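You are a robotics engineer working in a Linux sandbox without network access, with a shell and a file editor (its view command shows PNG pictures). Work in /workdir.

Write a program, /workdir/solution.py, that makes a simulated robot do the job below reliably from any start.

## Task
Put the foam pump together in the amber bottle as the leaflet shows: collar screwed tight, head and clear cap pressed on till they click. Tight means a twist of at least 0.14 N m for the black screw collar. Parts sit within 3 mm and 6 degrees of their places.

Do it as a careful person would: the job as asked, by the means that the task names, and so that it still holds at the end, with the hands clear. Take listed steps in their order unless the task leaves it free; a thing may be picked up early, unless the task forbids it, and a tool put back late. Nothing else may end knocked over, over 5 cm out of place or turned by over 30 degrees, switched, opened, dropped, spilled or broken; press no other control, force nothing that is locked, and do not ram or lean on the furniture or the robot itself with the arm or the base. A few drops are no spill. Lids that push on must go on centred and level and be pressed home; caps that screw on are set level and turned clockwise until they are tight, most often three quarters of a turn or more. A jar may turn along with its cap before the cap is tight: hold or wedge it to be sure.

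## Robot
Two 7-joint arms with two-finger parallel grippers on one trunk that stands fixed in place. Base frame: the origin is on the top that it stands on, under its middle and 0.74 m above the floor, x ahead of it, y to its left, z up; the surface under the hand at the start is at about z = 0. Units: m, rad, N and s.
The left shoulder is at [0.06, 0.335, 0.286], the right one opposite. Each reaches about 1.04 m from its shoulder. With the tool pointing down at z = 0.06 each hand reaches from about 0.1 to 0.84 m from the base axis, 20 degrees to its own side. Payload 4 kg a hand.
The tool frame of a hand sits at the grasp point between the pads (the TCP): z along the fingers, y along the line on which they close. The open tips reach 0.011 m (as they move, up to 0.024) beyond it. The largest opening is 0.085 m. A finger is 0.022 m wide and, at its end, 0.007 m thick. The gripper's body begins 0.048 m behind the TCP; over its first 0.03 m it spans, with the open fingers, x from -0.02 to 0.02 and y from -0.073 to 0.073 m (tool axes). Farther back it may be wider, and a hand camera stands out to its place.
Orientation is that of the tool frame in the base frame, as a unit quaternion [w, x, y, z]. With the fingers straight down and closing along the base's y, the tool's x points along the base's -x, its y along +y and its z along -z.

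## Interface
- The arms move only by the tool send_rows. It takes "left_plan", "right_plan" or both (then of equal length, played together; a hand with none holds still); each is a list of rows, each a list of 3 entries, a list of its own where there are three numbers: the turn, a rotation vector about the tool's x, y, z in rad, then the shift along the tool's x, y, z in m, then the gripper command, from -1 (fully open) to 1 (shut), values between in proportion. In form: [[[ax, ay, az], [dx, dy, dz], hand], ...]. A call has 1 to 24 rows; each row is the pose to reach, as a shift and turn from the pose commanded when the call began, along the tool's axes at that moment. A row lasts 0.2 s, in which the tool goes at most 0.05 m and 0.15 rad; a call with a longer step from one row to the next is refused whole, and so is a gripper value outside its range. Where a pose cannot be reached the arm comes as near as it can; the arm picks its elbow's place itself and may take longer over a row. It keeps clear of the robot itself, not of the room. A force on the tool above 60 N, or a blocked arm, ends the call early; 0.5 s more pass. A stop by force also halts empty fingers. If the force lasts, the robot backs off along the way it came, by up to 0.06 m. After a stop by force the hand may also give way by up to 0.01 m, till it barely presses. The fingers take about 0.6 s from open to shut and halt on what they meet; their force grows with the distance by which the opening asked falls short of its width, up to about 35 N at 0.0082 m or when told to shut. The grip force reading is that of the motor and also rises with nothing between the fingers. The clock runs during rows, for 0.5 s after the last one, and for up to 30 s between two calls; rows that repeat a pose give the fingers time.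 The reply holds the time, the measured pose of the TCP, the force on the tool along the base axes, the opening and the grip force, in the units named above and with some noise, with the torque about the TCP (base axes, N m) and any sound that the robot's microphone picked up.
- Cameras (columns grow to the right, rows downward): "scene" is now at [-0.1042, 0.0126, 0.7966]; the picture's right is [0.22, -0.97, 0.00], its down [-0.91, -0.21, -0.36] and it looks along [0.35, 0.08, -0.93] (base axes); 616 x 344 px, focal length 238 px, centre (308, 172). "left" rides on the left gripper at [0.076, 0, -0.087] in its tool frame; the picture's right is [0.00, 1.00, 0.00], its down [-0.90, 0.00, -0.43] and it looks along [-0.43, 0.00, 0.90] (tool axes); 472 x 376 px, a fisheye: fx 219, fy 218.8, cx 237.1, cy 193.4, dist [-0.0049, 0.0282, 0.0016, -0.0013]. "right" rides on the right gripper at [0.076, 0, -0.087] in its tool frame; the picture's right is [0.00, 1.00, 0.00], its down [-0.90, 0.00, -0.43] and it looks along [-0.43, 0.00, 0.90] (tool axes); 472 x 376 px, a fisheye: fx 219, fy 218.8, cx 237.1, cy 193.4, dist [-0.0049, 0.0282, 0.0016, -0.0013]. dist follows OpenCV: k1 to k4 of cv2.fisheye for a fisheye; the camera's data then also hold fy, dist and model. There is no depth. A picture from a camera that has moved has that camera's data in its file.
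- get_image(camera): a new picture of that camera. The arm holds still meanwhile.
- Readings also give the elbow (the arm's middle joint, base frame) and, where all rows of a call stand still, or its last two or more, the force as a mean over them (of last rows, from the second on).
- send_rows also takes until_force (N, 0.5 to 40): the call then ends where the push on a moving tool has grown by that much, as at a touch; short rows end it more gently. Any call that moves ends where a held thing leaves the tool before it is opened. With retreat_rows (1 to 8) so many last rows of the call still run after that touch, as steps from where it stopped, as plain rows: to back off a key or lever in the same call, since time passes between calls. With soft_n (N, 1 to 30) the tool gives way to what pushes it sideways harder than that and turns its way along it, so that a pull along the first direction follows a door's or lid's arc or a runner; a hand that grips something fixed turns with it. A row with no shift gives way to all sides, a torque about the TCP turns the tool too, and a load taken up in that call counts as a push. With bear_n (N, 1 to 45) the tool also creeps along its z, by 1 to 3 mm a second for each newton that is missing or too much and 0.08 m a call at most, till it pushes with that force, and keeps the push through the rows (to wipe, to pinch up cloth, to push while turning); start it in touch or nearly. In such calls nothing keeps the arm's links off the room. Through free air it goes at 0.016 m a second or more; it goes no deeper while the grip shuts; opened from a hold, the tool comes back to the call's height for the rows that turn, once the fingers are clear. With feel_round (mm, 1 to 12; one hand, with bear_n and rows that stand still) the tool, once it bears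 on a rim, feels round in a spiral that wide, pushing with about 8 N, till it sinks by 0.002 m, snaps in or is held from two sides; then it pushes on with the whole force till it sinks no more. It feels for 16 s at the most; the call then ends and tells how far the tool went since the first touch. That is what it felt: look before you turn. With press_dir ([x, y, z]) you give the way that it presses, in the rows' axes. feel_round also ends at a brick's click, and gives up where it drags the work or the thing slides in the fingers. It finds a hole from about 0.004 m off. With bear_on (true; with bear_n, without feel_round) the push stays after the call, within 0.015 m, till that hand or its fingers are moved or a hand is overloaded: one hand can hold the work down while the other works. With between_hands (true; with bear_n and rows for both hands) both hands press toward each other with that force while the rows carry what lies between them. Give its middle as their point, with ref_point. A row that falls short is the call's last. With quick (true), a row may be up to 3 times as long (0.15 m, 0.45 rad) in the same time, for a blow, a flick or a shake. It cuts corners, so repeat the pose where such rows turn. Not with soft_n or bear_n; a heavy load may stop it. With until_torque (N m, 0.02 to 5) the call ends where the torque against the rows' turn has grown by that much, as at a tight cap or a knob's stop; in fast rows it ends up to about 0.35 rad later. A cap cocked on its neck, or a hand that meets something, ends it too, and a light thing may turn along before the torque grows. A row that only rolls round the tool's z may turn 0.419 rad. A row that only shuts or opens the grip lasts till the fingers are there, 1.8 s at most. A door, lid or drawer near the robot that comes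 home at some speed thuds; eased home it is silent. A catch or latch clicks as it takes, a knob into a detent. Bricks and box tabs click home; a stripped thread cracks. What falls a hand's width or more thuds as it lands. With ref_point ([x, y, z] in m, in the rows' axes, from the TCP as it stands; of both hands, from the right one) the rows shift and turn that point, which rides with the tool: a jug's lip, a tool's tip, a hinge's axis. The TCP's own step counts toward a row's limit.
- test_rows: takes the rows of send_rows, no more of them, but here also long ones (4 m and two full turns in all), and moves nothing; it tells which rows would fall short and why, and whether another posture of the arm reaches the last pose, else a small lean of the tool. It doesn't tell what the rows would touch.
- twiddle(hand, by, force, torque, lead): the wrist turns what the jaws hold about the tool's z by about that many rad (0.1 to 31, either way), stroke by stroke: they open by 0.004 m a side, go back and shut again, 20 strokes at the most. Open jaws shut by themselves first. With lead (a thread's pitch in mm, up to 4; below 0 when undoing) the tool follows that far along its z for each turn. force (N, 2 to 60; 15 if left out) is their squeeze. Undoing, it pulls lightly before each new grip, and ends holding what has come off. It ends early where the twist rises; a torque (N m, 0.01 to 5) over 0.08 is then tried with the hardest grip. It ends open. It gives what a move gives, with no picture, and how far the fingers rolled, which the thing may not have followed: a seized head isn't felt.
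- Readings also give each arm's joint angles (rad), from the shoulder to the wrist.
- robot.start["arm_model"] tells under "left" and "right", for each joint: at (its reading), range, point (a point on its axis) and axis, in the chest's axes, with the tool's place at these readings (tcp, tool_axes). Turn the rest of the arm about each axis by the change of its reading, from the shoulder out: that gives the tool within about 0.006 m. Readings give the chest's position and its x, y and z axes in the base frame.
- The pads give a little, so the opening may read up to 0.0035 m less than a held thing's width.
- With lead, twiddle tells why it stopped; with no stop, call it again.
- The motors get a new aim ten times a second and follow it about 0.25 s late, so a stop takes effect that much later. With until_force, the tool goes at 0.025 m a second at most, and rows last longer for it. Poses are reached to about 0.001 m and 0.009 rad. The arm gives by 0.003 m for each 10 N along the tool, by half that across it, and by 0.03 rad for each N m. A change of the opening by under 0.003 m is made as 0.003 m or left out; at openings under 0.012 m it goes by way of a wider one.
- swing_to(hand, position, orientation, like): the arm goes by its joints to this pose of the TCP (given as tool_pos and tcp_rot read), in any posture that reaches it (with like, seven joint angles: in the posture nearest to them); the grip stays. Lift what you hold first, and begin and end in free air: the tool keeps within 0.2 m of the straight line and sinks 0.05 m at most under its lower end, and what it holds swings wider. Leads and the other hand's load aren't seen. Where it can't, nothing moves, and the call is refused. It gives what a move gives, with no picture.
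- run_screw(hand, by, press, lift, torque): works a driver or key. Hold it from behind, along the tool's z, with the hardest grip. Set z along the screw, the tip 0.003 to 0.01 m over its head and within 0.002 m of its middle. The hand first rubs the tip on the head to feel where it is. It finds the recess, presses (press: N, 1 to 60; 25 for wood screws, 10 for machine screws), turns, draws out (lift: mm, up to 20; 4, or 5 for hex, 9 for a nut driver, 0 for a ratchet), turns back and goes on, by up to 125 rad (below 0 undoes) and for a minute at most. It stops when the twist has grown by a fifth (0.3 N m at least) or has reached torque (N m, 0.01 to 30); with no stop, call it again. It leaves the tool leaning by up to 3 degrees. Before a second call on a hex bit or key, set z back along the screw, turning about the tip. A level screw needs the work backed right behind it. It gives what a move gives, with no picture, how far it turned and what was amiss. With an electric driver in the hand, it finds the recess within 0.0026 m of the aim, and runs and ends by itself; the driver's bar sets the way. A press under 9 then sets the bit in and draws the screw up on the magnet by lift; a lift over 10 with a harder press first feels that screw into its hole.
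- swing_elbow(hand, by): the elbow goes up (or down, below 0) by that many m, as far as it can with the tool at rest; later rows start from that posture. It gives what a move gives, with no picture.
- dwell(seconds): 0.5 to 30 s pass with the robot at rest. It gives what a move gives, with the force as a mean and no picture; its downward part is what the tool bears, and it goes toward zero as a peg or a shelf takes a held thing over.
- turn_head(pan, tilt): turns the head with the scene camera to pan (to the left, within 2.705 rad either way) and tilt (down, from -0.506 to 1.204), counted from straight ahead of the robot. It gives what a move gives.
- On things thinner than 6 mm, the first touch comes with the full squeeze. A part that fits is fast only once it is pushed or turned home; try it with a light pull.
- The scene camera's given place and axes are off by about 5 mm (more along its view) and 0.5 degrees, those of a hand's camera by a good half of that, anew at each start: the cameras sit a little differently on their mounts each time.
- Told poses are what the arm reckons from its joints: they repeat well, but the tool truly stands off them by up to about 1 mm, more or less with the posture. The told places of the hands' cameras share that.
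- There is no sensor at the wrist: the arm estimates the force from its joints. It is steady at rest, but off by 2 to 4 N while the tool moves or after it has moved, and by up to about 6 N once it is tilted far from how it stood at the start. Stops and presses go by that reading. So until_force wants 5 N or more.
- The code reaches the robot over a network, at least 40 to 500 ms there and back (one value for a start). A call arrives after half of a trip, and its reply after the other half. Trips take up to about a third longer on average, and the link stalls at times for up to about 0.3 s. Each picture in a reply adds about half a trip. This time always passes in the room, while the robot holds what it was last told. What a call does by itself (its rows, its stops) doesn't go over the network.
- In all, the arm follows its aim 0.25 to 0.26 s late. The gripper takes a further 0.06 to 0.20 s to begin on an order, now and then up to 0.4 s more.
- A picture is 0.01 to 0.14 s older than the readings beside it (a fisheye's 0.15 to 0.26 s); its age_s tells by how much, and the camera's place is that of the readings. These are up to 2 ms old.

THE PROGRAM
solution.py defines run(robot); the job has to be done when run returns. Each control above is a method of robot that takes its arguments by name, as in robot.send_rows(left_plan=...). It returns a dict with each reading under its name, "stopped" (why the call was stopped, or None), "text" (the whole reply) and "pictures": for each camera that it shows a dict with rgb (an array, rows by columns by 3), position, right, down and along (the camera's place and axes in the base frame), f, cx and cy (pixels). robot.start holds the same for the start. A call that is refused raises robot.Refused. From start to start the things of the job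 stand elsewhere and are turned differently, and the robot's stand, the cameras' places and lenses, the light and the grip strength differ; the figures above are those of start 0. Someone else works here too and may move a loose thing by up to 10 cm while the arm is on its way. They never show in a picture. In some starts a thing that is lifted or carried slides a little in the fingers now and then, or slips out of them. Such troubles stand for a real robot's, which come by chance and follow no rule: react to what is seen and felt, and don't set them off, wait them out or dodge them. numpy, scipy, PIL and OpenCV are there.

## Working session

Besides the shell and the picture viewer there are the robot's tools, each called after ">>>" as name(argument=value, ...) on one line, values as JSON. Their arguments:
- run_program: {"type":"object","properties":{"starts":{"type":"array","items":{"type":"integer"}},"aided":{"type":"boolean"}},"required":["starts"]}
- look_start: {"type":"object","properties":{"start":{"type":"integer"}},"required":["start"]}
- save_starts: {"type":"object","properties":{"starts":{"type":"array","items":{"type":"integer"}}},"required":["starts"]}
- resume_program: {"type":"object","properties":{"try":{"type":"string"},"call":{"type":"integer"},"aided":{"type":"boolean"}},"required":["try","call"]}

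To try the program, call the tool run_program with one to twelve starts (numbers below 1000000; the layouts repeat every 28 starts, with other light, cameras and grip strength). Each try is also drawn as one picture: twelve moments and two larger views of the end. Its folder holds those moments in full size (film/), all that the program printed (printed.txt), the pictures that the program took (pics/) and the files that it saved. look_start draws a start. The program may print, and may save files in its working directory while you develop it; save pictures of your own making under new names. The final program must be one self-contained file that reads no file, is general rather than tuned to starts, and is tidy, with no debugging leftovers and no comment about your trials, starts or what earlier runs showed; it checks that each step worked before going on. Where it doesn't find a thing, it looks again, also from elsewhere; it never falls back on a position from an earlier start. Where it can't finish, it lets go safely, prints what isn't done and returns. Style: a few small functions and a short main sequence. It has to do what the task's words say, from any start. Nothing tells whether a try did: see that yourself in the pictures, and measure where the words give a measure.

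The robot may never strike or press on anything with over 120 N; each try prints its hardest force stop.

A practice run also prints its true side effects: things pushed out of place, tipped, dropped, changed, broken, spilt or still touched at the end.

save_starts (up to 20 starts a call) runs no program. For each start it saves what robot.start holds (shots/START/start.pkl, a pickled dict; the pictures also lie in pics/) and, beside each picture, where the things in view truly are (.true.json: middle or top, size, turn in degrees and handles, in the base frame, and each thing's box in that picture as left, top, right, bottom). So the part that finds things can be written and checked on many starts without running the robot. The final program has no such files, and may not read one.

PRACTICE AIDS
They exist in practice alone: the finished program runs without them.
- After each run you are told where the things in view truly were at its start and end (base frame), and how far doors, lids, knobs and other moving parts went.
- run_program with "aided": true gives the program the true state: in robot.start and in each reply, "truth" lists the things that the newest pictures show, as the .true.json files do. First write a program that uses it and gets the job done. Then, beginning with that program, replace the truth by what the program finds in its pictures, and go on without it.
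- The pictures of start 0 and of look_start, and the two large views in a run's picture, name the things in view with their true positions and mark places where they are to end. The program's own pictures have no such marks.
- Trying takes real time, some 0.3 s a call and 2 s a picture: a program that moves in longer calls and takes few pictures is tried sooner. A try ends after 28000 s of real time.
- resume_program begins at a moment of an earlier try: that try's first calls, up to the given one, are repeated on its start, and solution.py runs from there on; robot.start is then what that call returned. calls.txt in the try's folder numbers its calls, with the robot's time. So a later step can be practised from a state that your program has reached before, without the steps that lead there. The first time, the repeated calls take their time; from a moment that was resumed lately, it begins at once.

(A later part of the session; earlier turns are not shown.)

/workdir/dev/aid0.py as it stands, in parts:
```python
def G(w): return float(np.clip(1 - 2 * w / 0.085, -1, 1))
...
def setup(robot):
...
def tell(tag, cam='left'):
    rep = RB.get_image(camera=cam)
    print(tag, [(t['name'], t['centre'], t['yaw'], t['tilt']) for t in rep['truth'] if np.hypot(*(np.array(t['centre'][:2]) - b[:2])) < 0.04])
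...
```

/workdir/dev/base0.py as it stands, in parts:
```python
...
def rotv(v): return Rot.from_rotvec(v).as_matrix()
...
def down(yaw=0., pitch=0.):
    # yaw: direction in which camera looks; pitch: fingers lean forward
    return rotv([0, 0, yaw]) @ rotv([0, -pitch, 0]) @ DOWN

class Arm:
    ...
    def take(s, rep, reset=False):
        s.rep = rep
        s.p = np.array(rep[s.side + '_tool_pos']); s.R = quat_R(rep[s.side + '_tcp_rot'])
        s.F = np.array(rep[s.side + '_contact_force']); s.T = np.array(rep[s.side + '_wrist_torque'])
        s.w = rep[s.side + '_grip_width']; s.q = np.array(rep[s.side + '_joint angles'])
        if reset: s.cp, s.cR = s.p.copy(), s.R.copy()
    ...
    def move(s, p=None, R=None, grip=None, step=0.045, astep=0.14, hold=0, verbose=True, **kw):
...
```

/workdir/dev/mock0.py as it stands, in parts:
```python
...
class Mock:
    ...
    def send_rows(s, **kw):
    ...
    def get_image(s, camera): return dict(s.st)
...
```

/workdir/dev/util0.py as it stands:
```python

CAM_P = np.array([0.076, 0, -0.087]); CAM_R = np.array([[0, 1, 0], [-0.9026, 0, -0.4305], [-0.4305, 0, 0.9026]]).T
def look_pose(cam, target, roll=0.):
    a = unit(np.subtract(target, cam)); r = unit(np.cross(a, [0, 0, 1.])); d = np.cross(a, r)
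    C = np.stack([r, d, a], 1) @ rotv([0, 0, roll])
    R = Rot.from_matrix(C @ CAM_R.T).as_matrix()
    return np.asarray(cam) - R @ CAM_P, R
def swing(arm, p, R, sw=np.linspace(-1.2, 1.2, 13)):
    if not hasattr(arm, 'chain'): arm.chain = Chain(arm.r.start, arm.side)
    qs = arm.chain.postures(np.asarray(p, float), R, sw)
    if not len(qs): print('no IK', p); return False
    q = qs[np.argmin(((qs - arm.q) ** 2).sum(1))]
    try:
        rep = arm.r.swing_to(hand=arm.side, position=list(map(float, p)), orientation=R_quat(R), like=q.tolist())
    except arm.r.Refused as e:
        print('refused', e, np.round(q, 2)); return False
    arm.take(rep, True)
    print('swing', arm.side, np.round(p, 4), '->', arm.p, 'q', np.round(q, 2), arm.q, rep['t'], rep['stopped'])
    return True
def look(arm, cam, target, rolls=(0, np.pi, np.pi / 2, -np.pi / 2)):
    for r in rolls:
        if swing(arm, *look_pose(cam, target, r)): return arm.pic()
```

```bash
cd /workdir; cat runs/019*/printed.txt | cut -c1-260 | head -24
```

```text
left move [0.1992 0.1661 0.0654] -> [0.1992 0.1662 0.0654] F [-1.4 -0.5  2.6] T [ 0.42  0.02 -0.09] w 0.0556 q [-1.227  1.688 -0.586  2.255 -0.12   0.698  2.649] t 128.5 None []
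held [('amber bottle', [0.199, 0.165, 0.057], -102.0, 0), ('neck seal', [0.198, 0.166, 0.112], -88.0, 0), ('pump barrel', [0.198, 0.166, 0.069], -90.0, 0), ('pump spring', [0.198, 0.166, 0.092], -75.0, 0), ('teal piston', [0.198, 0.166, 0.134], -25.0, 0), ('bl
right move [0.1986 0.1662 0.1353] -> [0.1986 0.1662 0.1354] F [ 1.2 -0.6  5.6] T [0.06 0.13 0.09] w 0.0472 q [ 0.724  0.97  -1.161  1.487  0.909  1.29   2.642] t 130.2 None []
hard [('amber bottle', [0.199, 0.166, 0.057], -102.0, 0), ('neck seal', [0.199, 0.166, 0.112], -88.0, 0), ('pump barrel', [0.198, 0.166, 0.069], -90.0, 0), ('pump spring', [0.198, 0.166, 0.092], -75.0, 0), ('teal piston', [0.198, 0.166, 0.134], -25.0, 0), ('bl
a 0.4 deg 23 rel 23.0 [0.199, 0.166, 0.126] -102.0 TzA 0.09 FA [ 1.  -0.3  3.5] TzL -0.06 FL [1.1, -0.1, 1.8] None None []
a 0.8 deg 46 rel 46.0 [0.199, 0.166, 0.125] -102.0 TzA 0.11 FA [-0.5  0.4  0.1] TzL -0.24 FL [1.3, 1.2, 0.8] None None []
a 1.2 deg 69 rel 69.0 [0.199, 0.166, 0.125] -102.0 TzA 0.01 FA [ 0.9 -0.9  2.4] TzL 0.0 FL [-0.4, 0.9, 2.9] None None []
a 1.6 deg 92 rel 92.0 [0.199, 0.166, 0.125] -102.0 TzA 0.06 FA [-1.8 -2.3  1.6] TzL 0.1 FL [0.2, 1.1, 1.0] None None []
a 2.0 deg 115 rel 115.0 [0.199, 0.166, 0.125] -102.0 TzA 0.04 FA [1.9 0.3 1. ] TzL -0.11 FL [1.1, -0.7, 2.6] None None []
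a 2.4 deg 138 rel 138.0 [0.199, 0.166, 0.125] -102.0 TzA 0.05 FA [-0.2 -1.2  2.2] TzL 0.15 FL [0.1, 1.0, 1.4] None None []
a 2.8 deg 160 rel 160.0 [0.199, 0.166, 0.125] -102.0 TzA 0.02 FA [-1.2 -1.6  4.4] TzL 0.21 FL [-0.8, 0.8, 0.3] None None []
a 3.2 deg 183 rel 183.0 [0.199, 0.166, 0.124] -102.0 TzA 0.1 FA [ 0.1 -2.7  2.4] TzL -0.12 FL [-0.1, 0.4, 0.5] None None []
a 3.6 deg 206 rel 206.0 [0.199, 0.166, 0.124] -102.0 TzA -0.01 FA [-0.9 -1.3  1.3] TzL -0.2 FL [1.7, -1.2, 1.2] None None []
a 3.8 deg 218 rel 218.0 [0.199, 0.166, 0.124] -102.0 TzA 0.01 FA [-3.1 -1.9  0.9] TzL 0.07 FL [-0.8, -0.4, 0.2] None None []
a 3.9 deg 223 rel 222.0 [0.199, 0.166, 0.124] -103.0 TzA 0.12 FA [ 0.1 -3.4  2.1] TzL -0.02 FL [0.8, 0.9, 1.2] None None []
a 4.0 deg 229 rel 228.0 [0.199, 0.166, 0.124] -103.0 TzA 0.13 FA [-0.2 -0.9  4.4] TzL -0.2 FL [1.4, -1.4, 0.2] None None []
a 4.1 deg 235 rel 234.0 [0.199, 0.166, 0.124] -103.0 TzA 0.01 FA [-0.1 -1.   1. ] TzL 0.06 FL [-0.8, 1.5, 2.9] None None []
a 4.2 deg 241 rel 240.0 [0.199, 0.166, 0.124] -103.0 TzA 0.0 FA [ 0.3 -1.   3.7] TzL -0.33 FL [0.8, 0.6, 0.6] None None []
a 4.3 deg 246 rel 245.0 [0.199, 0.166, 0.124] -103.0 TzA 0.07 FA [-0.3 -1.7  3.6] TzL -0.11 FL [0.0, -0.7, 1.5] None None []
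a 4.4 deg 252 rel 251.0 [0.199, 0.166, 0.124] -103.0 TzA 0.11 FA [-0.5 -2.2  3.1] TzL 0.14 FL [-0.6, 0.0, -0.3] None None []
a 4.5 deg 258 rel 257.0 [0.199, 0.166, 0.124] -103.0 TzA 0.1 FA [-1.1 -1.3  2.7] TzL 0.07 FL [0.2, 0.4, 1.9] None None []
a 4.6 deg 264 rel 263.0 [0.199, 0.165, 0.124] -103.0 TzA 0.01 FA [-2.4  0.1  1.9] TzL 0.08 FL [0.1, 1.5, 1.2] None None []
a 4.7 deg 269 rel 268.0 [0.199, 0.166, 0.124] -103.0 TzA -0.02 FA [-0.5 -1.3  3.4] TzL 0.13 FL [-1.3, -2.1, 0.6] None None []
a 4.8 deg 275 rel 274.0 [0.199, 0.166, 0.124] -103.0 TzA 0.09 FA [1.1 0.7 1.8] TzL 0.02 FL [-0.3, -0.3, 1.5] None None []
```

```bash
cd /workdir; tail -3 runs/019*/calls.txt; cat > dev/exp5.py <<'EOF'

def run(robot):
    setup(robot)
    L.grip = G(0.05)
    R0 = A.cR.copy(); p0 = A.cp.copy()
    A.move(grip=G(0.06), hold=3)
    A.move(p0, R0 @ rotv([0, 0, -2.7]), astep=0.4); R0 = R0 @ rotv([0, 0, -2.7]); A.move(p0, R0 @ rotv([0, 0, -2.7]), astep=0.4); R0 = R0 @ rotv([0, 0, -2.7])
    A.move(grip=1, hold=3); tell('hard')
    for a in list(np.arange(0.15, 5.4, 0.15)):
        rep = A.move(p0 - [0, 0, 0.003 * min(a, 2) / 6.283], R0 @ rotv([0, 0, a]), astep=0.1, hold=3, verbose=False)
        tr = {t['name']: t for t in robot.get_image(camera='left')['truth']}
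        c, bo = tr['black screw collar'], tr['amber bottle']
        lag = Rot.from_matrix(A.R.T @ A.cR).as_rotvec()[2]
        print('a %.1f' % a, 'deg %.0f' % (315 + np.degrees(a)), 'rel', 300 + (-(c['yaw'] - bo['yaw']) + 12 - 300) % 360, c['centre'][2], bo['yaw'], 'TzA', A.T[2], 'FA', A.F, 'lag %.3f' % lag, 'w', A.w, 'TzL', rep['left_wrist_torque'][2], rep['stopped'], [(k, rep[k]) for k in rep if not k.startswith(('left_', 'right', 'chest', 'head', 'text', 'pictures', 'truth', 'stopped')) and k != 't'])
EOF
cat dev/base0.py dev/kin0.py dev/util0.py dev/plan0.py dev/aid0.py dev/exp5.py > solution.py
```

```text
177 169.9 s get_image
178 171.3 s send_rows
179 171.4 s get_image
```

>>> resume_program(try="019_start24", call=178, aided=true)

```text
start 24: the program ran to its end; ended at 239 s after 76 calls; force stops 0; side effects: fp bottle is still touched; fp collar is still touched; picture: runs/020_start24/film.png
truly, at the start (base frame, m): amber bottle middle [0.199, 0.166, 0.057], turned -102.0 degrees; neck seal middle [0.112, 0.015, 0.026], turned -90.0 degrees; pump barrel middle [0.192, -0.195, 0.072], turned -90.0 degrees; pump spring middle [0.112, -0.055, 0.035], turned -90.0 degrees; teal piston middle [0.172, 0.005, 0.035], turned -25.0 degrees; yellow gauze insert middle [0.112, -0.125, 0.031], turned -90.0 degrees; black screw collar middle [0.192, -0.055, 0.028], turned -90.0 degrees; white pump head middle [0.032, -0.241, 0.011], turned -141.0 degrees; clear dust cap middle [0.192, -0.125, 0.036], turned -90.0 degrees; leaflet middle [0.414, 0.129, 0.133], turned -81.0 degrees; pump drying board middle [0.152, -0.09, 0.047], turned -90.0 degrees
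truly, at the end (base frame, m): amber bottle middle [0.199, 0.166, 0.057], turned -105.0 degrees; teal piston middle [0.199, 0.166, 0.135], turned -28.0 degrees; yellow gauze insert middle [0.112, -0.125, 0.031], turned -90.0 degrees; black screw collar middle [0.199, 0.166, 0.121], turned 14.0 degrees; white pump head middle [0.032, -0.241, 0.011], turned -141.0 degrees; clear dust cap middle [0.192, -0.125, 0.036], turned -90.0 degrees; leaflet middle [0.414, 0.129, 0.133], turned -81.0 degrees; pump drying board middle [0.152, -0.09, 0.047], turned -90.0 degrees
.5  6.6] lag 0.007 w 0.0472 TzL 0.04 None []
a 1.8 deg 418 rel 417.0 0.122 -104.0 TzA 0.13 FA [ 0.5 -1.   5.3] lag 0.000 w 0.0472 TzL -0.17 None []
a 1.9 deg 427 rel 425.0 0.122 -104.0 TzA 0.0 FA [ 0.4 -2.9  6.1] lag 0.006 w 0.0472 TzL -0.1 None []
a 2.1 deg 435 rel 434.0 0.122 -104.0 TzA -0.01 FA [-2.1 -0.7  7.1] lag 0.007 w 0.0472 TzL 0.18 None []
a 2.2 deg 444 rel 442.0 0.122 -104.0 TzA 0.06 FA [-0.5 -0.3  5.5] lag 0.007 w 0.0472 TzL -0.07 None []
a 2.4 deg 453 rel 451.0 0.122 -104.0 TzA 0.07 FA [ 0.9 -2.1  6.6] lag 0.007 w 0.0472 TzL -0.17 None []
a 2.5 deg 461 rel 459.0 0.122 -104.0 TzA 0.05 FA [ 1.5 -0.8  7.1] lag 0.004 w 0.0472 TzL 0.13 None []
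a 2.7 deg 470 rel 468.0 0.122 -104.0 TzA 0.05 FA [-0.9 -0.6  6.1] lag 0.004 w 0.0472 TzL 0.22 None []
a 2.8 deg 478 rel 477.0 0.122 -104.0 TzA 0.06 FA [-0.1 -1.6  2.6] lag 0.008 w 0.0472 TzL 0.35 None []
a 3.0 deg 487 rel 485.0 0.122 -104.0 TzA 0.09 FA [-0.7 -0.1  5.2] lag 0.008 w 0.0472 TzL -0.34 None []
a 3.1 deg 495 rel 494.0 0.122 -104.0 TzA -0.01 FA [ 0.1 -1.5  2.8] lag 0.008 w 0.0472 TzL -0.21 None []
a 3.3 deg 504 rel 503.0 0.122 -104.0 TzA 0.02 FA [-1.2 -3.   2.8] lag 0.002 w 0.0472 TzL 0.09 None []
a 3.4 deg 513 rel 511.0 0.122 -104.0 TzA -0.04 FA [-0.5 -2.4  2.6] lag 0.009 w 0.0472 TzL 0.22 None []
a 3.6 deg 521 rel 520.0 0.122 -104.0 TzA -0.01 FA [-0.4 -2.   3.4] lag 0.011 w 0.0472 TzL 0.02 None []
a 3.7 deg 530 rel 528.0 0.121 -104.0 TzA 0.09 FA [ 0.2 -0.8  1.6] lag 0.007 w 0.0472 TzL -0.1 None []
a 3.9 deg 538 rel 537.0 0.121 -104.0 TzA 0.11 FA [-2.4 -3.   3.4] lag 0.002 w 0.0472 TzL 0.02 None []
a 4.0 deg 547 rel 545.0 0.121 -105.0 TzA 0.1 FA [-0.2 -0.3  3.5] lag 0.004 w 0.0472 TzL -0.04 None []
a 4.2 deg 556 rel 553.0 0.121 -105.0 TzA 0.09 FA [-0.3 -1.3  4.6] lag 0.007 w 0.0472 TzL 0.1 None []
a 4.4 deg 564 rel 562.0 0.121 -105.0 TzA -0.03 FA [1.  0.8 1.8] lag 0.008 w 0.0472 TzL -0.15 None []
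a 4.5 deg 573 rel 570.0 0.121 -105.0 TzA 0.11 FA [-1.9 -0.9  5.2] lag 0.004 w 0.0472 TzL 0.0 None []
a 4.7 deg 581 rel 579.0 0.121 -105.0 TzA -0.03 FA [ 0.8 -1.8  4.8] lag 0.008 w 0.0472 TzL 0.04 None []
a 4.8 deg 590 rel 588.0 0.121 -105.0 TzA 0.02 FA [-0.9 -1.1  3.2] lag 0.005 w 0.0472 TzL -0.08 None []
a 5.0 deg 599 rel 596.0 0.121 -105.0 TzA 0.11 FA [-2.  -1.3  2. ] lag 0.009 w 0.0472 TzL 0.36 None []
a 5.1 deg 607 rel 605.0 0.121 -105.0 TzA 0.07 FA [-0.8 -0.4  1.9] lag 0.004 w 0.0472 TzL 0.03 None []
a 5.2 deg 616 rel 613.0 0.121 -105.0 TzA 0.1 FA [-0.3  0.2  2.9] lag 0.006 w 0.0472 TzL -0.07 None []
```

```bash
cd /workdir; cat runs/020*/printed.txt | cut -c1-200 | head -28
```

```text
right move [0.1987 0.1664 0.1328] -> [0.1988 0.1663 0.1337] F [-0.4 -1.   1.2] T [ 0.27  0.   -0.01] w 0.0604 q [ 1.419  0.654  0.202  1.522 -0.15   0.981 -2.053] t 173.0 None []
right move [0.1987 0.1664 0.1328] -> [0.1991 0.1665 0.1329] F [ 1.6 -0.7  2.4] T [0.17 0.23 0.06] w 0.0604 q [ 0.747  0.925 -1.072  1.496  0.845  1.227 -0.12 ] t 175.8 None []
right move [0.1987 0.1664 0.1328] -> [0.1993 0.1664 0.1337] F [-0.2 -0.8  1.9] T [0.2  0.05 0.1 ] w 0.0604 q [ 0.672  1.215 -1.536  1.491  1.215  1.566  2.37 ] t 179.0 None []
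right move [0.1987 0.1664 0.1328] -> [0.1988 0.1665 0.1338] F [-0.3 -1.1  0.9] T [0.26 0.02 0.12] w 0.0472 q [ 0.672  1.213 -1.536  1.491  1.215  1.566  2.37 ] t 180.7 None []
hard [('amber bottle', [0.199, 0.166, 0.057], -103.0, 0), ('teal piston', [0.199, 0.166, 0.134], -27.0, 0), ('black screw collar', [0.199, 0.166, 0.123], -45.0, 0)]
a 0.1 deg 324 rel 322.0 0.123 -104.0 TzA 0.06 FA [0.4 1.1 5. ] lag 0.007 w 0.0472 TzL 0.05 None []
a 0.3 deg 332 rel 330.0 0.123 -104.0 TzA 0.08 FA [ 0.  -1.1  5.4] lag 0.005 w 0.0472 TzL -0.06 None []
a 0.4 deg 341 rel 339.0 0.123 -104.0 TzA 0.09 FA [-0.4 -0.1  4.1] lag 0.005 w 0.0472 TzL 0.11 None []
a 0.6 deg 349 rel 348.0 0.123 -104.0 TzA -0.04 FA [0.4 0.  6.2] lag 0.003 w 0.0472 TzL -0.24 None []
a 0.8 deg 358 rel 356.0 0.123 -104.0 TzA 0.07 FA [ 0.7 -0.4  4.7] lag 0.006 w 0.0472 TzL 0.13 None []
a 0.9 deg 367 rel 365.0 0.123 -104.0 TzA 0.12 FA [0.8 0.  6.3] lag 0.004 w 0.0472 TzL -0.07 None []
a 1.0 deg 375 rel 373.0 0.123 -104.0 TzA 0.13 FA [0.6 0.2 5.3] lag 0.007 w 0.0472 TzL -0.13 None []
a 1.2 deg 384 rel 382.0 0.123 -104.0 TzA 0.01 FA [1.3 0.4 7. ] lag -0.000 w 0.0472 TzL -0.14 None []
a 1.3 deg 392 rel 391.0 0.123 -104.0 TzA -0.01 FA [ 0.2 -2.1  6.2] lag 0.005 w 0.0472 TzL -0.1 None []
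a 1.5 deg 401 rel 399.0 0.123 -104.0 TzA 0.06 FA [-0.2 -2.2  3.5] lag 0.005 w 0.0472 TzL 0.06 None []
a 1.6 deg 410 rel 408.0 0.122 -104.0 TzA 0.1 FA [ 0.2 -2.5  6.6] lag 0.007 w 0.0472 TzL 0.04 None []
a 1.8 deg 418 rel 417.0 0.122 -104.0 TzA 0.13 FA [ 0.5 -1.   5.3] lag 0.000 w 0.0472 TzL -0.17 None []
a 1.9 deg 427 rel 425.0 0.122 -104.0 TzA 0.0 FA [ 0.4 -2.9  6.1] lag 0.006 w 0.0472 TzL -0.1 None []
a 2.1 deg 435 rel 434.0 0.122 -104.0 TzA -0.01 FA [-2.1 -0.7  7.1] lag 0.007 w 0.0472 TzL 0.18 None []
a 2.2 deg 444 rel 442.0 0.122 -104.0 TzA 0.06 FA [-0.5 -0.3  5.5] lag 0.007 w 0.0472 TzL -0.07 None []
a 2.4 deg 453 rel 451.0 0.122 -104.0 TzA 0.07 FA [ 0.9 -2.1  6.6] lag 0.007 w 0.0472 TzL -0.17 None []
a 2.5 deg 461 rel 459.0 0.122 -104.0 TzA 0.05 FA [ 1.5 -0.8  7.1] lag 0.004 w 0.0472 TzL 0.13 None []
a 2.7 deg 470 rel 468.0 0.122 -104.0 TzA 0.05 FA [-0.9 -0.6  6.1] lag 0.004 w 0.0472 TzL 0.22 None []
a 2.8 deg 478 rel 477.0 0.122 -104.0 TzA 0.06 FA [-0.1 -1.6  2.6] lag 0.008 w 0.0472 TzL 0.35 None []
a 3.0 deg 487 rel 485.0 0.122 -104.0 TzA 0.09 FA [-0.7 -0.1  5.2] lag 0.008 w 0.0472 TzL -0.34 None []
a 3.1 deg 495 rel 494.0 0.122 -104.0 TzA -0.01 FA [ 0.1 -1.5  2.8] lag 0.008 w 0.0472 TzL -0.21 None []
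a 3.3 deg 504 rel 503.0 0.122 -104.0 TzA 0.02 FA [-1.2 -3.   2.8] lag 0.002 w 0.0472 TzL 0.09 None []
a 3.4 deg 513 rel 511.0 0.122 -104.0 TzA -0.04 FA [-0.5 -2.4  2.6] lag 0.009 w 0.0472 TzL 0.22 None []
```

```bash
cd /workdir; tail -2 runs/020*/calls.txt; sed -i 's/315 + np.degrees/616 + np.degrees/; s/300 + (-(c\[.yaw.\] - bo\[.yaw.\]) + 12 - 300)/600 + (-(c["yaw"] - bo["yaw"]) + 12 - 600)/; s/min(a, 2)/min(a, 1)/' dev/exp5.py; cat dev/base0.py dev/kin0.py dev/util0.py dev/plan0.py dev/aid0.py dev/exp5.py > solution.py
```

```text
253 239.0 s send_rows
254 239.0 s get_image
```

>>> resume_program(try="020_start24", call=253, aided=true)

```text
start 24: the program ran to its end; ended at 309 s after 76 calls; force stops 0; side effects: fp bottle is still touched; fp collar is still touched; picture: runs/021_start24/film.png
truly, at the start (base frame, m): amber bottle middle [0.199, 0.166, 0.057], turned -102.0 degrees; neck seal middle [0.112, 0.015, 0.026], turned -90.0 degrees; pump barrel middle [0.192, -0.195, 0.072], turned -90.0 degrees; pump spring middle [0.112, -0.055, 0.035], turned -90.0 degrees; teal piston middle [0.172, 0.005, 0.035], turned -25.0 degrees; yellow gauze insert middle [0.112, -0.125, 0.031], turned -90.0 degrees; black screw collar middle [0.192, -0.055, 0.028], turned -90.0 degrees; white pump head middle [0.032, -0.241, 0.011], turned -141.0 degrees; clear dust cap middle [0.192, -0.125, 0.036], turned -90.0 degrees; leaflet middle [0.414, 0.129, 0.133], turned -81.0 degrees; pump drying board middle [0.152, -0.09, 0.047], turned -90.0 degrees
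truly, at the end (base frame, m): amber bottle middle [0.199, 0.166, 0.057], turned 122.0 degrees; teal piston middle [0.2, 0.166, 0.135], turned -166.0 degrees; yellow gauze insert middle [0.112, -0.125, 0.031], turned -90.0 degrees; black screw collar middle [0.199, 0.166, 0.12], turned 75.0 degrees; white pump head middle [0.032, -0.241, 0.011], turned -141.0 degrees; clear dust cap middle [0.192, -0.125, 0.036], turned -90.0 degrees; leaflet middle [0.414, 0.129, 0.133], turned -81.0 degrees; pump drying board middle [0.152, -0.09, 0.047], turned -90.0 degrees
.6 deg 711 rel 706.0 0.12 -107.0 TzA 0.03 FA [ 1.6 -1.6  1.7] lag 0.003 w 0.046 TzL -0.07 None []
a 1.8 deg 719 rel 714.0 0.12 -107.0 TzA -0.08 FA [ 1.6 -0.2  3.9] lag 0.001 w 0.046 TzL -0.08 None []
a 1.9 deg 728 rel 723.0 0.12 -107.0 TzA 0.06 FA [ 1.5 -0.6  3.8] lag 0.005 w 0.046 TzL 0.15 None []
a 2.1 deg 736 rel 731.0 0.12 -108.0 TzA -0.08 FA [ 2.2 -3.4  3.3] lag -0.002 w 0.046 TzL 0.22 None []
a 2.2 deg 745 rel 739.0 0.12 -108.0 TzA 0.05 FA [ 1.  -1.4  1.4] lag 0.002 w 0.046 TzL 0.37 None []
a 2.4 deg 754 rel 748.0 0.12 -108.0 TzA 0.04 FA [ 0.9 -1.2  3.2] lag 0.001 w 0.046 TzL 0.09 None []
a 2.5 deg 762 rel 756.0 0.12 -108.0 TzA 0.02 FA [ 2.2 -0.3  3.6] lag 0.005 w 0.046 TzL -0.09 None []
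a 2.7 deg 771 rel 764.0 0.12 -109.0 TzA 0.09 FA [-0.9 -3.2  4.3] lag 0.006 w 0.046 TzL 0.07 None []
a 2.8 deg 779 rel 769.0 0.12 -112.0 TzA 0.21 FA [0.7 0.3 2.9] lag 0.013 w 0.046 TzL 0.06 None []
a 3.0 deg 788 rel 772.0 0.12 -117.0 TzA 1.07 FA [-0.9 -1.2  2.7] lag 0.022 w 0.046 TzL -1.03 None []
a 3.1 deg 796 rel 776.0 0.12 -121.0 TzA 1.06 FA [ 0.4 -1.7  3.5] lag 0.033 w 0.046 TzL -0.84 None []
a 3.3 deg 805 rel 776.0 0.12 -130.0 TzA 0.66 FA [-0.1  0.7  2.5] lag 0.023 w 0.046 TzL -0.65 None []
a 3.4 deg 814 rel 777.0 0.12 -138.0 TzA 0.6 FA [-1.9  4.4  1.9] lag 0.018 w 0.046 TzL -0.4 None []
a 3.6 deg 822 rel 777.0 0.12 -147.0 TzA 0.58 FA [-0.1  2.1  2.6] lag 0.016 w 0.046 TzL -0.56 None []
a 3.7 deg 831 rel 777.0 0.12 -154.0 TzA 0.9 FA [-0.3  1.5  3. ] lag 0.030 w 0.046 TzL -0.86 None []
a 3.9 deg 839 rel 778.0 0.12 -163.0 TzA 0.76 FA [-1.2 -1.6  4.3] lag 0.021 w 0.046 TzL -0.84 None []
a 4.0 deg 848 rel 778.0 0.12 -172.0 TzA 0.48 FA [0.2 3.4 1.5] lag 0.010 w 0.046 TzL -0.56 None []
a 4.2 deg 857 rel 778.0 0.12 -179.0 TzA 1.06 FA [-0.2  2.   2.8] lag 0.029 w 0.046 TzL -1.05 None []
a 4.4 deg 865 rel 778.0 0.12 172.0 TzA 0.8 FA [-1.5  3.9  3.9] lag 0.026 w 0.046 TzL -0.76 None []
a 4.5 deg 874 rel 778.0 0.12 163.0 TzA 0.55 FA [-1.  -0.8  1.4] lag 0.016 w 0.046 TzL -0.45 None []
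a 4.7 deg 882 rel 779.0 0.12 155.0 TzA 0.52 FA [-2.3  1.5  2. ] lag 0.014 w 0.046 TzL -0.7 None []
a 4.8 deg 891 rel 779.0 0.12 147.0 TzA 0.97 FA [-0.2  0.9  2.7] lag 0.030 w 0.046 TzL -0.87 None []
a 5.0 deg 900 rel 780.0 0.12 139.0 TzA 0.71 FA [-0.2 -2.   1.6] lag 0.021 w 0.046 TzL -0.75 None []
a 5.1 deg 908 rel 780.0 0.12 130.0 TzA 0.54 FA [-0.6  2.9  2.9] lag 0.013 w 0.046 TzL -0.64 None []
a 5.2 deg 917 rel 779.0 0.12 122.0 TzA 1.04 FA [-0.1  3.1  2.4] lag 0.029 w 0.046 TzL -1.1 None []
```

```bash
cd /workdir; cat runs/021*/printed.txt | cut -c1-200 | head -22
```

```text
right move [0.1986 0.1663 0.132 ] -> [0.1987 0.1665 0.1322] F [ 1.5 -0.6  3.6] T [0.1  0.21 0.13] w 0.0604 q [ 0.995  0.717 -0.508  1.508  0.382  1.012 -2.325] t 241.6 None []
right move [0.1986 0.1663 0.132 ] -> [0.1991 0.1664 0.1327] F [ 1.8 -0.9  1.9] T [0.16 0.22 0.02] w 0.0604 q [ 0.705  1.011 -1.223  1.492  0.967  1.321 -0.04 ] t 244.5 None []
right move [0.1986 0.1663 0.132 ] -> [0.1986 0.1668 0.1328] F [1.  1.1 2.9] T [-0.13  0.16  0.03] w 0.0604 q [ 0.675  1.278 -1.621  1.489  1.281  1.641  2.494] t 247.7 None []
right move [0.1986 0.1663 0.132 ] -> [0.1987 0.1668 0.1326] F [-0.7  1.7  3.4] T [-0.26 -0.03 -0.02] w 0.046 q [ 0.675  1.278 -1.62   1.489  1.281  1.641  2.494] t 249.4 None []
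hard [('amber bottle', [0.199, 0.166, 0.057], -105.0, 0), ('teal piston', [0.199, 0.166, 0.134], -29.0, 0), ('black screw collar', [0.199, 0.166, 0.121], 14.0, 0)]
a 0.1 deg 625 rel 622.0 0.121 -105.0 TzA -0.02 FA [ 0.5 -1.2  1.3] lag 0.002 w 0.046 TzL 0.13 None []
a 0.3 deg 633 rel 630.0 0.121 -106.0 TzA 0.0 FA [ 2.8 -1.   4.9] lag -0.005 w 0.046 TzL 0.13 None []
a 0.4 deg 642 rel 638.0 0.121 -106.0 TzA 0.04 FA [-0.4 -0.2  2.8] lag -0.002 w 0.046 TzL -0.19 None []
a 0.6 deg 650 rel 647.0 0.12 -106.0 TzA 0.1 FA [ 1.5 -0.1  0.8] lag 0.001 w 0.046 TzL 0.12 None []
a 0.8 deg 659 rel 655.0 0.12 -106.0 TzA 0.1 FA [1.2 0.7 1.7] lag 0.004 w 0.046 TzL 0.1 None []
a 0.9 deg 668 rel 664.0 0.12 -106.0 TzA 0.0 FA [ 0.9 -0.3  4.7] lag 0.005 w 0.046 TzL -0.14 None []
a 1.0 deg 676 rel 673.0 0.12 -106.0 TzA 0.05 FA [-0.1 -2.3  3.2] lag -0.002 w 0.046 TzL 0.11 None []
a 1.2 deg 685 rel 680.0 0.12 -107.0 TzA 0.08 FA [ 0.1 -0.4  2.4] lag 0.003 w 0.046 TzL 0.05 None []
a 1.3 deg 693 rel 689.0 0.12 -107.0 TzA 0.05 FA [0.9 0.6 4.1] lag -0.000 w 0.046 TzL -0.29 None []
a 1.5 deg 702 rel 697.0 0.12 -107.0 TzA 0.04 FA [ 1.  -0.9  0.8] lag -0.001 w 0.046 TzL -0.03 None []
a 1.6 deg 711 rel 706.0 0.12 -107.0 TzA 0.03 FA [ 1.6 -1.6  1.7] lag 0.003 w 0.046 TzL -0.07 None []
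a 1.8 deg 719 rel 714.0 0.12 -107.0 TzA -0.08 FA [ 1.6 -0.2  3.9] lag 0.001 w 0.046 TzL -0.08 None []
a 1.9 deg 728 rel 723.0 0.12 -107.0 TzA 0.06 FA [ 1.5 -0.6  3.8] lag 0.005 w 0.046 TzL 0.15 None []
a 2.1 deg 736 rel 731.0 0.12 -108.0 TzA -0.08 FA [ 2.2 -3.4  3.3] lag -0.002 w 0.046 TzL 0.22 None []
a 2.2 deg 745 rel 739.0 0.12 -108.0 TzA 0.05 FA [ 1.  -1.4  1.4] lag 0.002 w 0.046 TzL 0.37 None []
a 2.4 deg 754 rel 748.0 0.12 -108.0 TzA 0.04 FA [ 0.9 -1.2  3.2] lag 0.001 w 0.046 TzL 0.09 None []
a 2.5 deg 762 rel 756.0 0.12 -108.0 TzA 0.02 FA [ 2.2 -0.3  3.6] lag 0.005 w 0.046 TzL -0.09 None []
```

```bash
cd /workdir
cat > dev/exp5.py <<'EOF'

def run(robot):
    setup(robot)
    L.move(grip=-1, hold=3)
    A.grip = 1
    def state(tag, rep):
        tr = {t['name']: t for t in robot.get_image(camera='left')['truth']}
        c, bo = tr['black screw collar'], tr['amber bottle']
        print(tag, 'rel', (-(c['yaw'] - bo['yaw']) + 12) % 360, c['centre'], bo['centre'], bo['yaw'], 'Tz', A.T[2], 'F', A.F, 'w', A.w, 'p', A.p, 'q', A.q, rep['t'], rep['stopped'], [(k, rep[k]) for k in rep if not k.startswith(('left_', 'right', 'chest', 'head', 'text', 'pictures', 'truth', 'stopped')) and k != 't'])
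    R0 = A.cR.copy(); p0 = A.cp.copy()
    for stroke in range(7):
        A.move(grip=1, hold=3, verbose=False)
        for k in range(3):
            rows = [[[0, 0, 0.2 * i], [0, 0, 0], 1] for i in (0, 0, 0, 1, 2, 3, 4, 4, 4, 4)]
            rep = robot.send_rows(right_plan=rows, bear_n=25); A.take(rep, True); state('stroke %d.%d' % (stroke, k), rep)
        A.move(A.p + [0, 0, 0.0], grip=G(0.058), hold=3)
        A.move([A.p[0], A.p[1], p0[2] - 0.0011 * (stroke + 1)], R0, astep=0.4, hold=1)
EOF
cat dev/base0.py dev/kin0.py dev/util0.py dev/plan0.py dev/aid0.py dev/exp5.py > solution.py
```

```text
(no output)
```

>>> resume_program(try="018_start24", call=120, aided=true)

```text
start 24: the program crashed; ended at 156 s after 20 calls; force stops 0; side effects: none; picture: runs/022_start24/film.png
truly, at the start (base frame, m): amber bottle middle [0.199, 0.166, 0.057], turned -102.0 degrees; neck seal middle [0.112, 0.015, 0.026], turned -90.0 degrees; pump barrel middle [0.192, -0.195, 0.072], turned -90.0 degrees; pump spring middle [0.112, -0.055, 0.035], turned -90.0 degrees; teal piston middle [0.172, 0.005, 0.035], turned -25.0 degrees; yellow gauze insert middle [0.112, -0.125, 0.031], turned -90.0 degrees; black screw collar middle [0.192, -0.055, 0.028], turned -90.0 degrees; white pump head middle [0.032, -0.241, 0.011], turned -141.0 degrees; clear dust cap middle [0.192, -0.125, 0.036], turned -90.0 degrees; leaflet middle [0.414, 0.129, 0.133], turned -81.0 degrees; pump drying board middle [0.152, -0.09, 0.047], turned -90.0 degrees
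truly, at the end (base frame, m): amber bottle middle [0.198, 0.166, 0.057], turned -107.0 degrees; teal piston middle [0.198, 0.166, 0.134], turned -27.0 degrees; yellow gauze insert middle [0.112, -0.125, 0.031], turned -90.0 degrees; black screw collar middle [0.198, 0.166, 0.124], turned -5.0 degrees; white pump head middle [0.032, -0.241, 0.011], turned -141.0 degrees; clear dust cap middle [0.192, -0.125, 0.036], turned -90.0 degrees; leaflet middle [0.414, 0.129, 0.133], turned -81.0 degrees; pump drying board middle [0.152, -0.09, 0.047], turned -90.0 degrees
8, 0.166, 0.057] -103.0 Tz 0.11 F [-0.3 -5.1 23.9] w 0.0472 p [0.1986 0.1669 0.1352] q [ 0.778  0.878 -0.986  1.496  0.773  1.183  1.932] 132.6 None []
stroke 0.1 rel 87.0 [0.198, 0.167, 0.125] [0.198, 0.167, 0.057] -106.0 Tz 0.0 F [-2.2 -6.2 25.9] w 0.0472 p [0.198  0.1673 0.1344] q [ 0.857  0.801 -0.796  1.496  0.616  1.103  1.243] 135.7 None []
stroke 0.2 rel 133.0 [0.198, 0.167, 0.125] [0.198, 0.167, 0.057] -106.0 Tz 0.02 F [-1.2 -7.  26.1] w 0.0472 p [0.1978 0.1673 0.1339] q [ 0.955  0.738 -0.593  1.501  0.454  1.038  0.569] 138.7 None []
right move [0.1978 0.1673 0.1339] -> [0.1981 0.1677 0.1341] F [ 1.1 -0.5  2.4] T [0.17 0.24 0.05] w 0.0584 q [ 0.956  0.74  -0.592  1.496  0.452  1.044  0.569] t 140.8 None []
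right move [0.1981 0.1677 0.1342] -> [0.1993 0.1666 0.1209] F [-1.5 -0.7  2.3] T [ 0.11 -0.15  0.1 ] w 0.0584 q [ 0.674  1.223 -1.506  1.494  1.215  1.541  2.471] t 143.6 None []
stroke 1.0 rel 178.0 [0.198, 0.166, 0.124] [0.198, 0.166, 0.057] -107.0 Tz 0.02 F [-0.8 -6.3 25.6] w 0.0464 p [0.1982 0.1669 0.1205] q [ 0.686  1.133 -1.372  1.496  1.11   1.428  1.721] 148.1 None []
stroke 1.1 rel 224.0 [0.198, 0.166, 0.124] [0.198, 0.166, 0.057] -107.0 Tz 0.06 F [-0.9 -8.5 24.9] w 0.0464 p [0.1983 0.1667 0.1201] q [ 0.707  1.037 -1.223  1.499  0.988  1.311  0.995] 151.2 None []
stroke 1.2 rel 270.0 [0.198, 0.167, 0.124] [0.198, 0.167, 0.057] -107.0 Tz 0.09 F [-3.8 -6.  25.1] w 0.0464 p [0.1981 0.1667 0.1195] q [ 0.754  0.939 -1.049  1.504  0.845  1.199  0.284] 154.2 None []
right move [0.1981 0.1667 0.1195] -> [0.1984 0.1671 0.1196] F [-0.4  0.4  2.5] T [0.09 0.   0.06] w 0.058 q [ 0.756  0.941 -1.047  1.499  0.841  1.201  0.288] t 156.3 None []
Traceback (most recent call last):
  File "solution.py", line 288, in run
    A.move([A.p[0], A.p[1], p0[2] - 0.0011 * (stroke + 1)], R0, astep=0.4, hold=1)
    ~~~~~~^^^^^^^^^^^^^^^^^^^^^^^^^^^^^^^^^^^^^^^^^^^^^^^^^^^^^^^^^^^^^^^^^^^^^^^^
  File "solution.py", line 37, in move
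    rep = s.r.send_rows(**{s.side + '_plan': s.rows(ch, s.grip)}, **kw)
Refused: row 2 steps farther than a row can; nothing moved
```

```bash
cd /workdir; cat runs/022*/printed.txt | cut -c1-260 | head -50
```

```text
left move [0.1992 0.1661 0.0654] -> [0.1992 0.1661 0.0654] F [-1.4 -0.8  2.5] T [ 0.44  0.02 -0.09] w 0.0852 q [-1.227  1.688 -0.586  2.255 -0.12   0.698  2.649] t 128.1 None []
stroke 0.0 rel 45.0 [0.198, 0.166, 0.126] [0.198, 0.166, 0.057] -103.0 Tz 0.11 F [-0.3 -5.1 23.9] w 0.0472 p [0.1986 0.1669 0.1352] q [ 0.778  0.878 -0.986  1.496  0.773  1.183  1.932] 132.6 None []
stroke 0.1 rel 87.0 [0.198, 0.167, 0.125] [0.198, 0.167, 0.057] -106.0 Tz 0.0 F [-2.2 -6.2 25.9] w 0.0472 p [0.198  0.1673 0.1344] q [ 0.857  0.801 -0.796  1.496  0.616  1.103  1.243] 135.7 None []
stroke 0.2 rel 133.0 [0.198, 0.167, 0.125] [0.198, 0.167, 0.057] -106.0 Tz 0.02 F [-1.2 -7.  26.1] w 0.0472 p [0.1978 0.1673 0.1339] q [ 0.955  0.738 -0.593  1.501  0.454  1.038  0.569] 138.7 None []
right move [0.1978 0.1673 0.1339] -> [0.1981 0.1677 0.1341] F [ 1.1 -0.5  2.4] T [0.17 0.24 0.05] w 0.0584 q [ 0.956  0.74  -0.592  1.496  0.452  1.044  0.569] t 140.8 None []
right move [0.1981 0.1677 0.1342] -> [0.1993 0.1666 0.1209] F [-1.5 -0.7  2.3] T [ 0.11 -0.15  0.1 ] w 0.0584 q [ 0.674  1.223 -1.506  1.494  1.215  1.541  2.471] t 143.6 None []
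stroke 1.0 rel 178.0 [0.198, 0.166, 0.124] [0.198, 0.166, 0.057] -107.0 Tz 0.02 F [-0.8 -6.3 25.6] w 0.0464 p [0.1982 0.1669 0.1205] q [ 0.686  1.133 -1.372  1.496  1.11   1.428  1.721] 148.1 None []
stroke 1.1 rel 224.0 [0.198, 0.166, 0.124] [0.198, 0.166, 0.057] -107.0 Tz 0.06 F [-0.9 -8.5 24.9] w 0.0464 p [0.1983 0.1667 0.1201] q [ 0.707  1.037 -1.223  1.499  0.988  1.311  0.995] 151.2 None []
stroke 1.2 rel 270.0 [0.198, 0.167, 0.124] [0.198, 0.167, 0.057] -107.0 Tz 0.09 F [-3.8 -6.  25.1] w 0.0464 p [0.1981 0.1667 0.1195] q [ 0.754  0.939 -1.049  1.504  0.845  1.199  0.284] 154.2 None []
right move [0.1981 0.1667 0.1195] -> [0.1984 0.1671 0.1196] F [-0.4  0.4  2.5] T [0.09 0.   0.06] w 0.058 q [ 0.756  0.941 -1.047  1.499  0.841  1.201  0.288] t 156.3 None []
Traceback (most recent call last):
  File "solution.py", line 288, in run
    A.move([A.p[0], A.p[1], p0[2] - 0.0011 * (stroke + 1)], R0, astep=0.4, hold=1)
    ~~~~~~^^^^^^^^^^^^^^^^^^^^^^^^^^^^^^^^^^^^^^^^^^^^^^^^^^^^^^^^^^^^^^^^^^^^^^^^
  File "solution.py", line 37, in move
    rep = s.r.send_rows(**{s.side + '_plan': s.rows(ch, s.grip)}, **kw)
Refused: row 2 steps farther than a row can; nothing moved
```

```bash
cd /workdir; cat > dev/exp5.py <<'EOF'

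def run(robot):
    setup(robot)
    A.grip = 1
    def state(tag, rep):
        tr = {t['name']: t for t in robot.get_image(camera='left')['truth']}
        c, bo = tr['black screw collar'], tr['amber bottle']
        print(tag, 'rel', (-(c['yaw'] - bo['yaw']) + 12) % 360, c['centre'], bo['centre'], bo['yaw'], 'Tz', A.T[2], 'F', A.F, 'w', A.w, 'p', A.p, 'q', A.q, rep['t'], rep['stopped'], [(k, rep[k]) for k in rep if not k.startswith(('left_', 'right', 'chest', 'head', 'text', 'pictures', 'truth', 'stopped')) and k != 't'])
    R0 = down(np.radians(85)); p0 = A.cp.copy()
    A.move(p0, R0)
    print(robot.test_rows(right_plan=[[[0, 0, 0], [0, 0, -0.01], 1]]))
    z = p0[2]
    for stroke in range(7):
        A.move(grip=1, hold=1, verbose=False)
        rep = A.move([p0[0], p0[1], z - 0.007], step=0.003, hold=2, verbose=False); state('press', rep)
        for k in range(1, 4):
            rep = A.move([p0[0], p0[1], z - 0.007 - 0.0004 * k], R0 @ rotv([0, 0, 0.8 * k]), hold=2, verbose=False); state('stroke %d.%d' % (stroke, k), rep)
        z = A.p[2]
        A.move([p0[0], p0[1], z], verbose=False)
        A.move(grip=G(0.058), hold=1, verbose=False)
        A.move([p0[0], p0[1], z], R0, astep=0.4, hold=1)
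EOF
cat dev/base0.py dev/kin0.py dev/util0.py dev/plan0.py dev/aid0.py dev/exp5.py > solution.py
```

```text
(no output)
```

>>> resume_program(try="018_start24", call=120, aided=true)

```text
start 24: the program ran to its end; ended at 233 s after 87 calls; force stops 0; side effects: none; picture: runs/023_start24/film.png
truly, at the start (base frame, m): amber bottle middle [0.199, 0.166, 0.057], turned -102.0 degrees; neck seal middle [0.112, 0.015, 0.026], turned -90.0 degrees; pump barrel middle [0.192, -0.195, 0.072], turned -90.0 degrees; pump spring middle [0.112, -0.055, 0.035], turned -90.0 degrees; teal piston middle [0.172, 0.005, 0.035], turned -25.0 degrees; yellow gauze insert middle [0.112, -0.125, 0.031], turned -90.0 degrees; black screw collar middle [0.192, -0.055, 0.028], turned -90.0 degrees; white pump head middle [0.032, -0.241, 0.011], turned -141.0 degrees; clear dust cap middle [0.192, -0.125, 0.036], turned -90.0 degrees; leaflet middle [0.414, 0.129, 0.133], turned -81.0 degrees; pump drying board middle [0.152, -0.09, 0.047], turned -90.0 degrees
truly, at the end (base frame, m): amber bottle middle [0.199, 0.166, 0.057], turned 65.0 degrees; teal piston middle [0.198, 0.165, 0.134], turned 141.0 degrees; black screw collar middle [0.199, 0.166, 0.119], turned 28.0 degrees; white pump head middle [0.032, -0.241, 0.011], turned -141.0 degrees; clear dust cap middle [0.192, -0.125, 0.036], turned -90.0 degrees; leaflet middle [0.414, 0.129, 0.133], turned -81.0 degrees; pump drying board middle [0.152, -0.09, 0.047], turned -90.0 degrees
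roke 4.2 rel 269.0 [0.198, 0.166, 0.121] [0.198, 0.166, 0.057] -115.0 Tz 0.06 F [-2.3 -4.  15.9] w 0.0472 p [0.1982 0.1664 0.1295] q [ 0.677  1.157 -1.44   1.494  1.147  1.484  0.902] 195.2 None []
stroke 4.3 rel 313.0 [0.198, 0.167, 0.12] [0.198, 0.167, 0.057] -117.0 Tz 0.22 F [-2.3 -5.9 14.4] w 0.0472 p [0.198  0.1671 0.1294] q [ 0.689  1.082 -1.325  1.491  1.054  1.391  0.15 ] 197.5 None []
right move [0.1986 0.1662 0.1294] -> [0.1991 0.1666 0.1297] F [-0.1 -0.8  3.6] T [ 0.22 -0.07  0.05] w 0.0584 q [ 0.675  1.302 -1.648  1.492  1.307  1.663  2.429] t 202.6 None []
press rel 313.0 [0.199, 0.166, 0.12] [0.199, 0.166, 0.057] -117.0 Tz 0.01 F [-2.  -3.7 16.7] w 0.0472 p [0.1985 0.1668 0.1301] q [ 0.679  1.299 -1.644  1.494  1.307  1.662  2.428] 206.0 None []
stroke 5.1 rel 359.0 [0.199, 0.167, 0.12] [0.199, 0.167, 0.057] -117.0 Tz 0.1 F [ 1.1 -0.3 18. ] w 0.0472 p [0.1986 0.1669 0.1296] q [ 0.674  1.246 -1.567  1.496  1.251  1.59   1.649] 208.2 None []
stroke 5.2 rel 44.0 [0.198, 0.167, 0.119] [0.198, 0.167, 0.057] -118.0 Tz 0.0 F [-1.2 -2.7 16.1] w 0.0472 p [0.1987 0.1668 0.1289] q [ 0.675  1.183 -1.477  1.492  1.18   1.515  0.883] 210.5 None []
stroke 5.3 rel 46.0 [0.199, 0.167, 0.119] [0.199, 0.167, 0.057] -159.0 Tz 0.01 F [ 1.5 -0.6 16.1] w 0.0468 p [0.1994 0.1669 0.128 ] q [ 0.677  1.114 -1.372  1.499  1.098  1.421  0.133] 212.7 None []
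right move [0.1986 0.1662 0.128 ] -> [0.1994 0.166  0.1277] F [0.7 0.6 2.1] T [-0.25  0.04  0.06] w 0.058 q [ 0.675  1.325 -1.674  1.496  1.328  1.684  2.426] t 217.8 None []
press rel 46.0 [0.199, 0.166, 0.119] [0.199, 0.166, 0.057] -159.0 Tz 0.07 F [ 0.6 -2.1 15.2] w 0.0472 p [0.1993 0.166  0.1278] q [ 0.675  1.323 -1.67   1.496  1.326  1.681  2.426] 220.7 None []
stroke 6.1 rel 47.0 [0.199, 0.168, 0.119] [0.199, 0.168, 0.057] 156.0 Tz 0.14 F [-1.9 -1.7 13. ] w 0.0472 p [0.1986 0.1678 0.1274] q [ 0.674  1.271 -1.597  1.497  1.279  1.613  1.642] 223.0 None []
stroke 6.2 rel 48.0 [0.199, 0.168, 0.119] [0.199, 0.168, 0.057] 111.0 Tz 0.09 F [ 1.  -2.3 15.8] w 0.0468 p [0.1989 0.1678 0.127 ] q [ 0.672  1.206 -1.504  1.496  1.206  1.531  0.876] 225.2 None []
stroke 6.3 rel 49.0 [0.199, 0.168, 0.119] [0.199, 0.168, 0.057] 65.0 Tz -0.08 F [ 0.  -0.8 14.5] w 0.0468 p [0.199  0.1679 0.1267] q [ 0.675  1.141 -1.41   1.497  1.131  1.45   0.112] 227.5 None []
right move [0.1986 0.1662 0.1267] -> [0.1993 0.1659 0.1264] F [0.  0.5 3.5] T [0.   0.12 0.11] w 0.058 q [ 0.677  1.346 -1.696  1.497  1.347  1.707  2.417] t 232.6 None []
```

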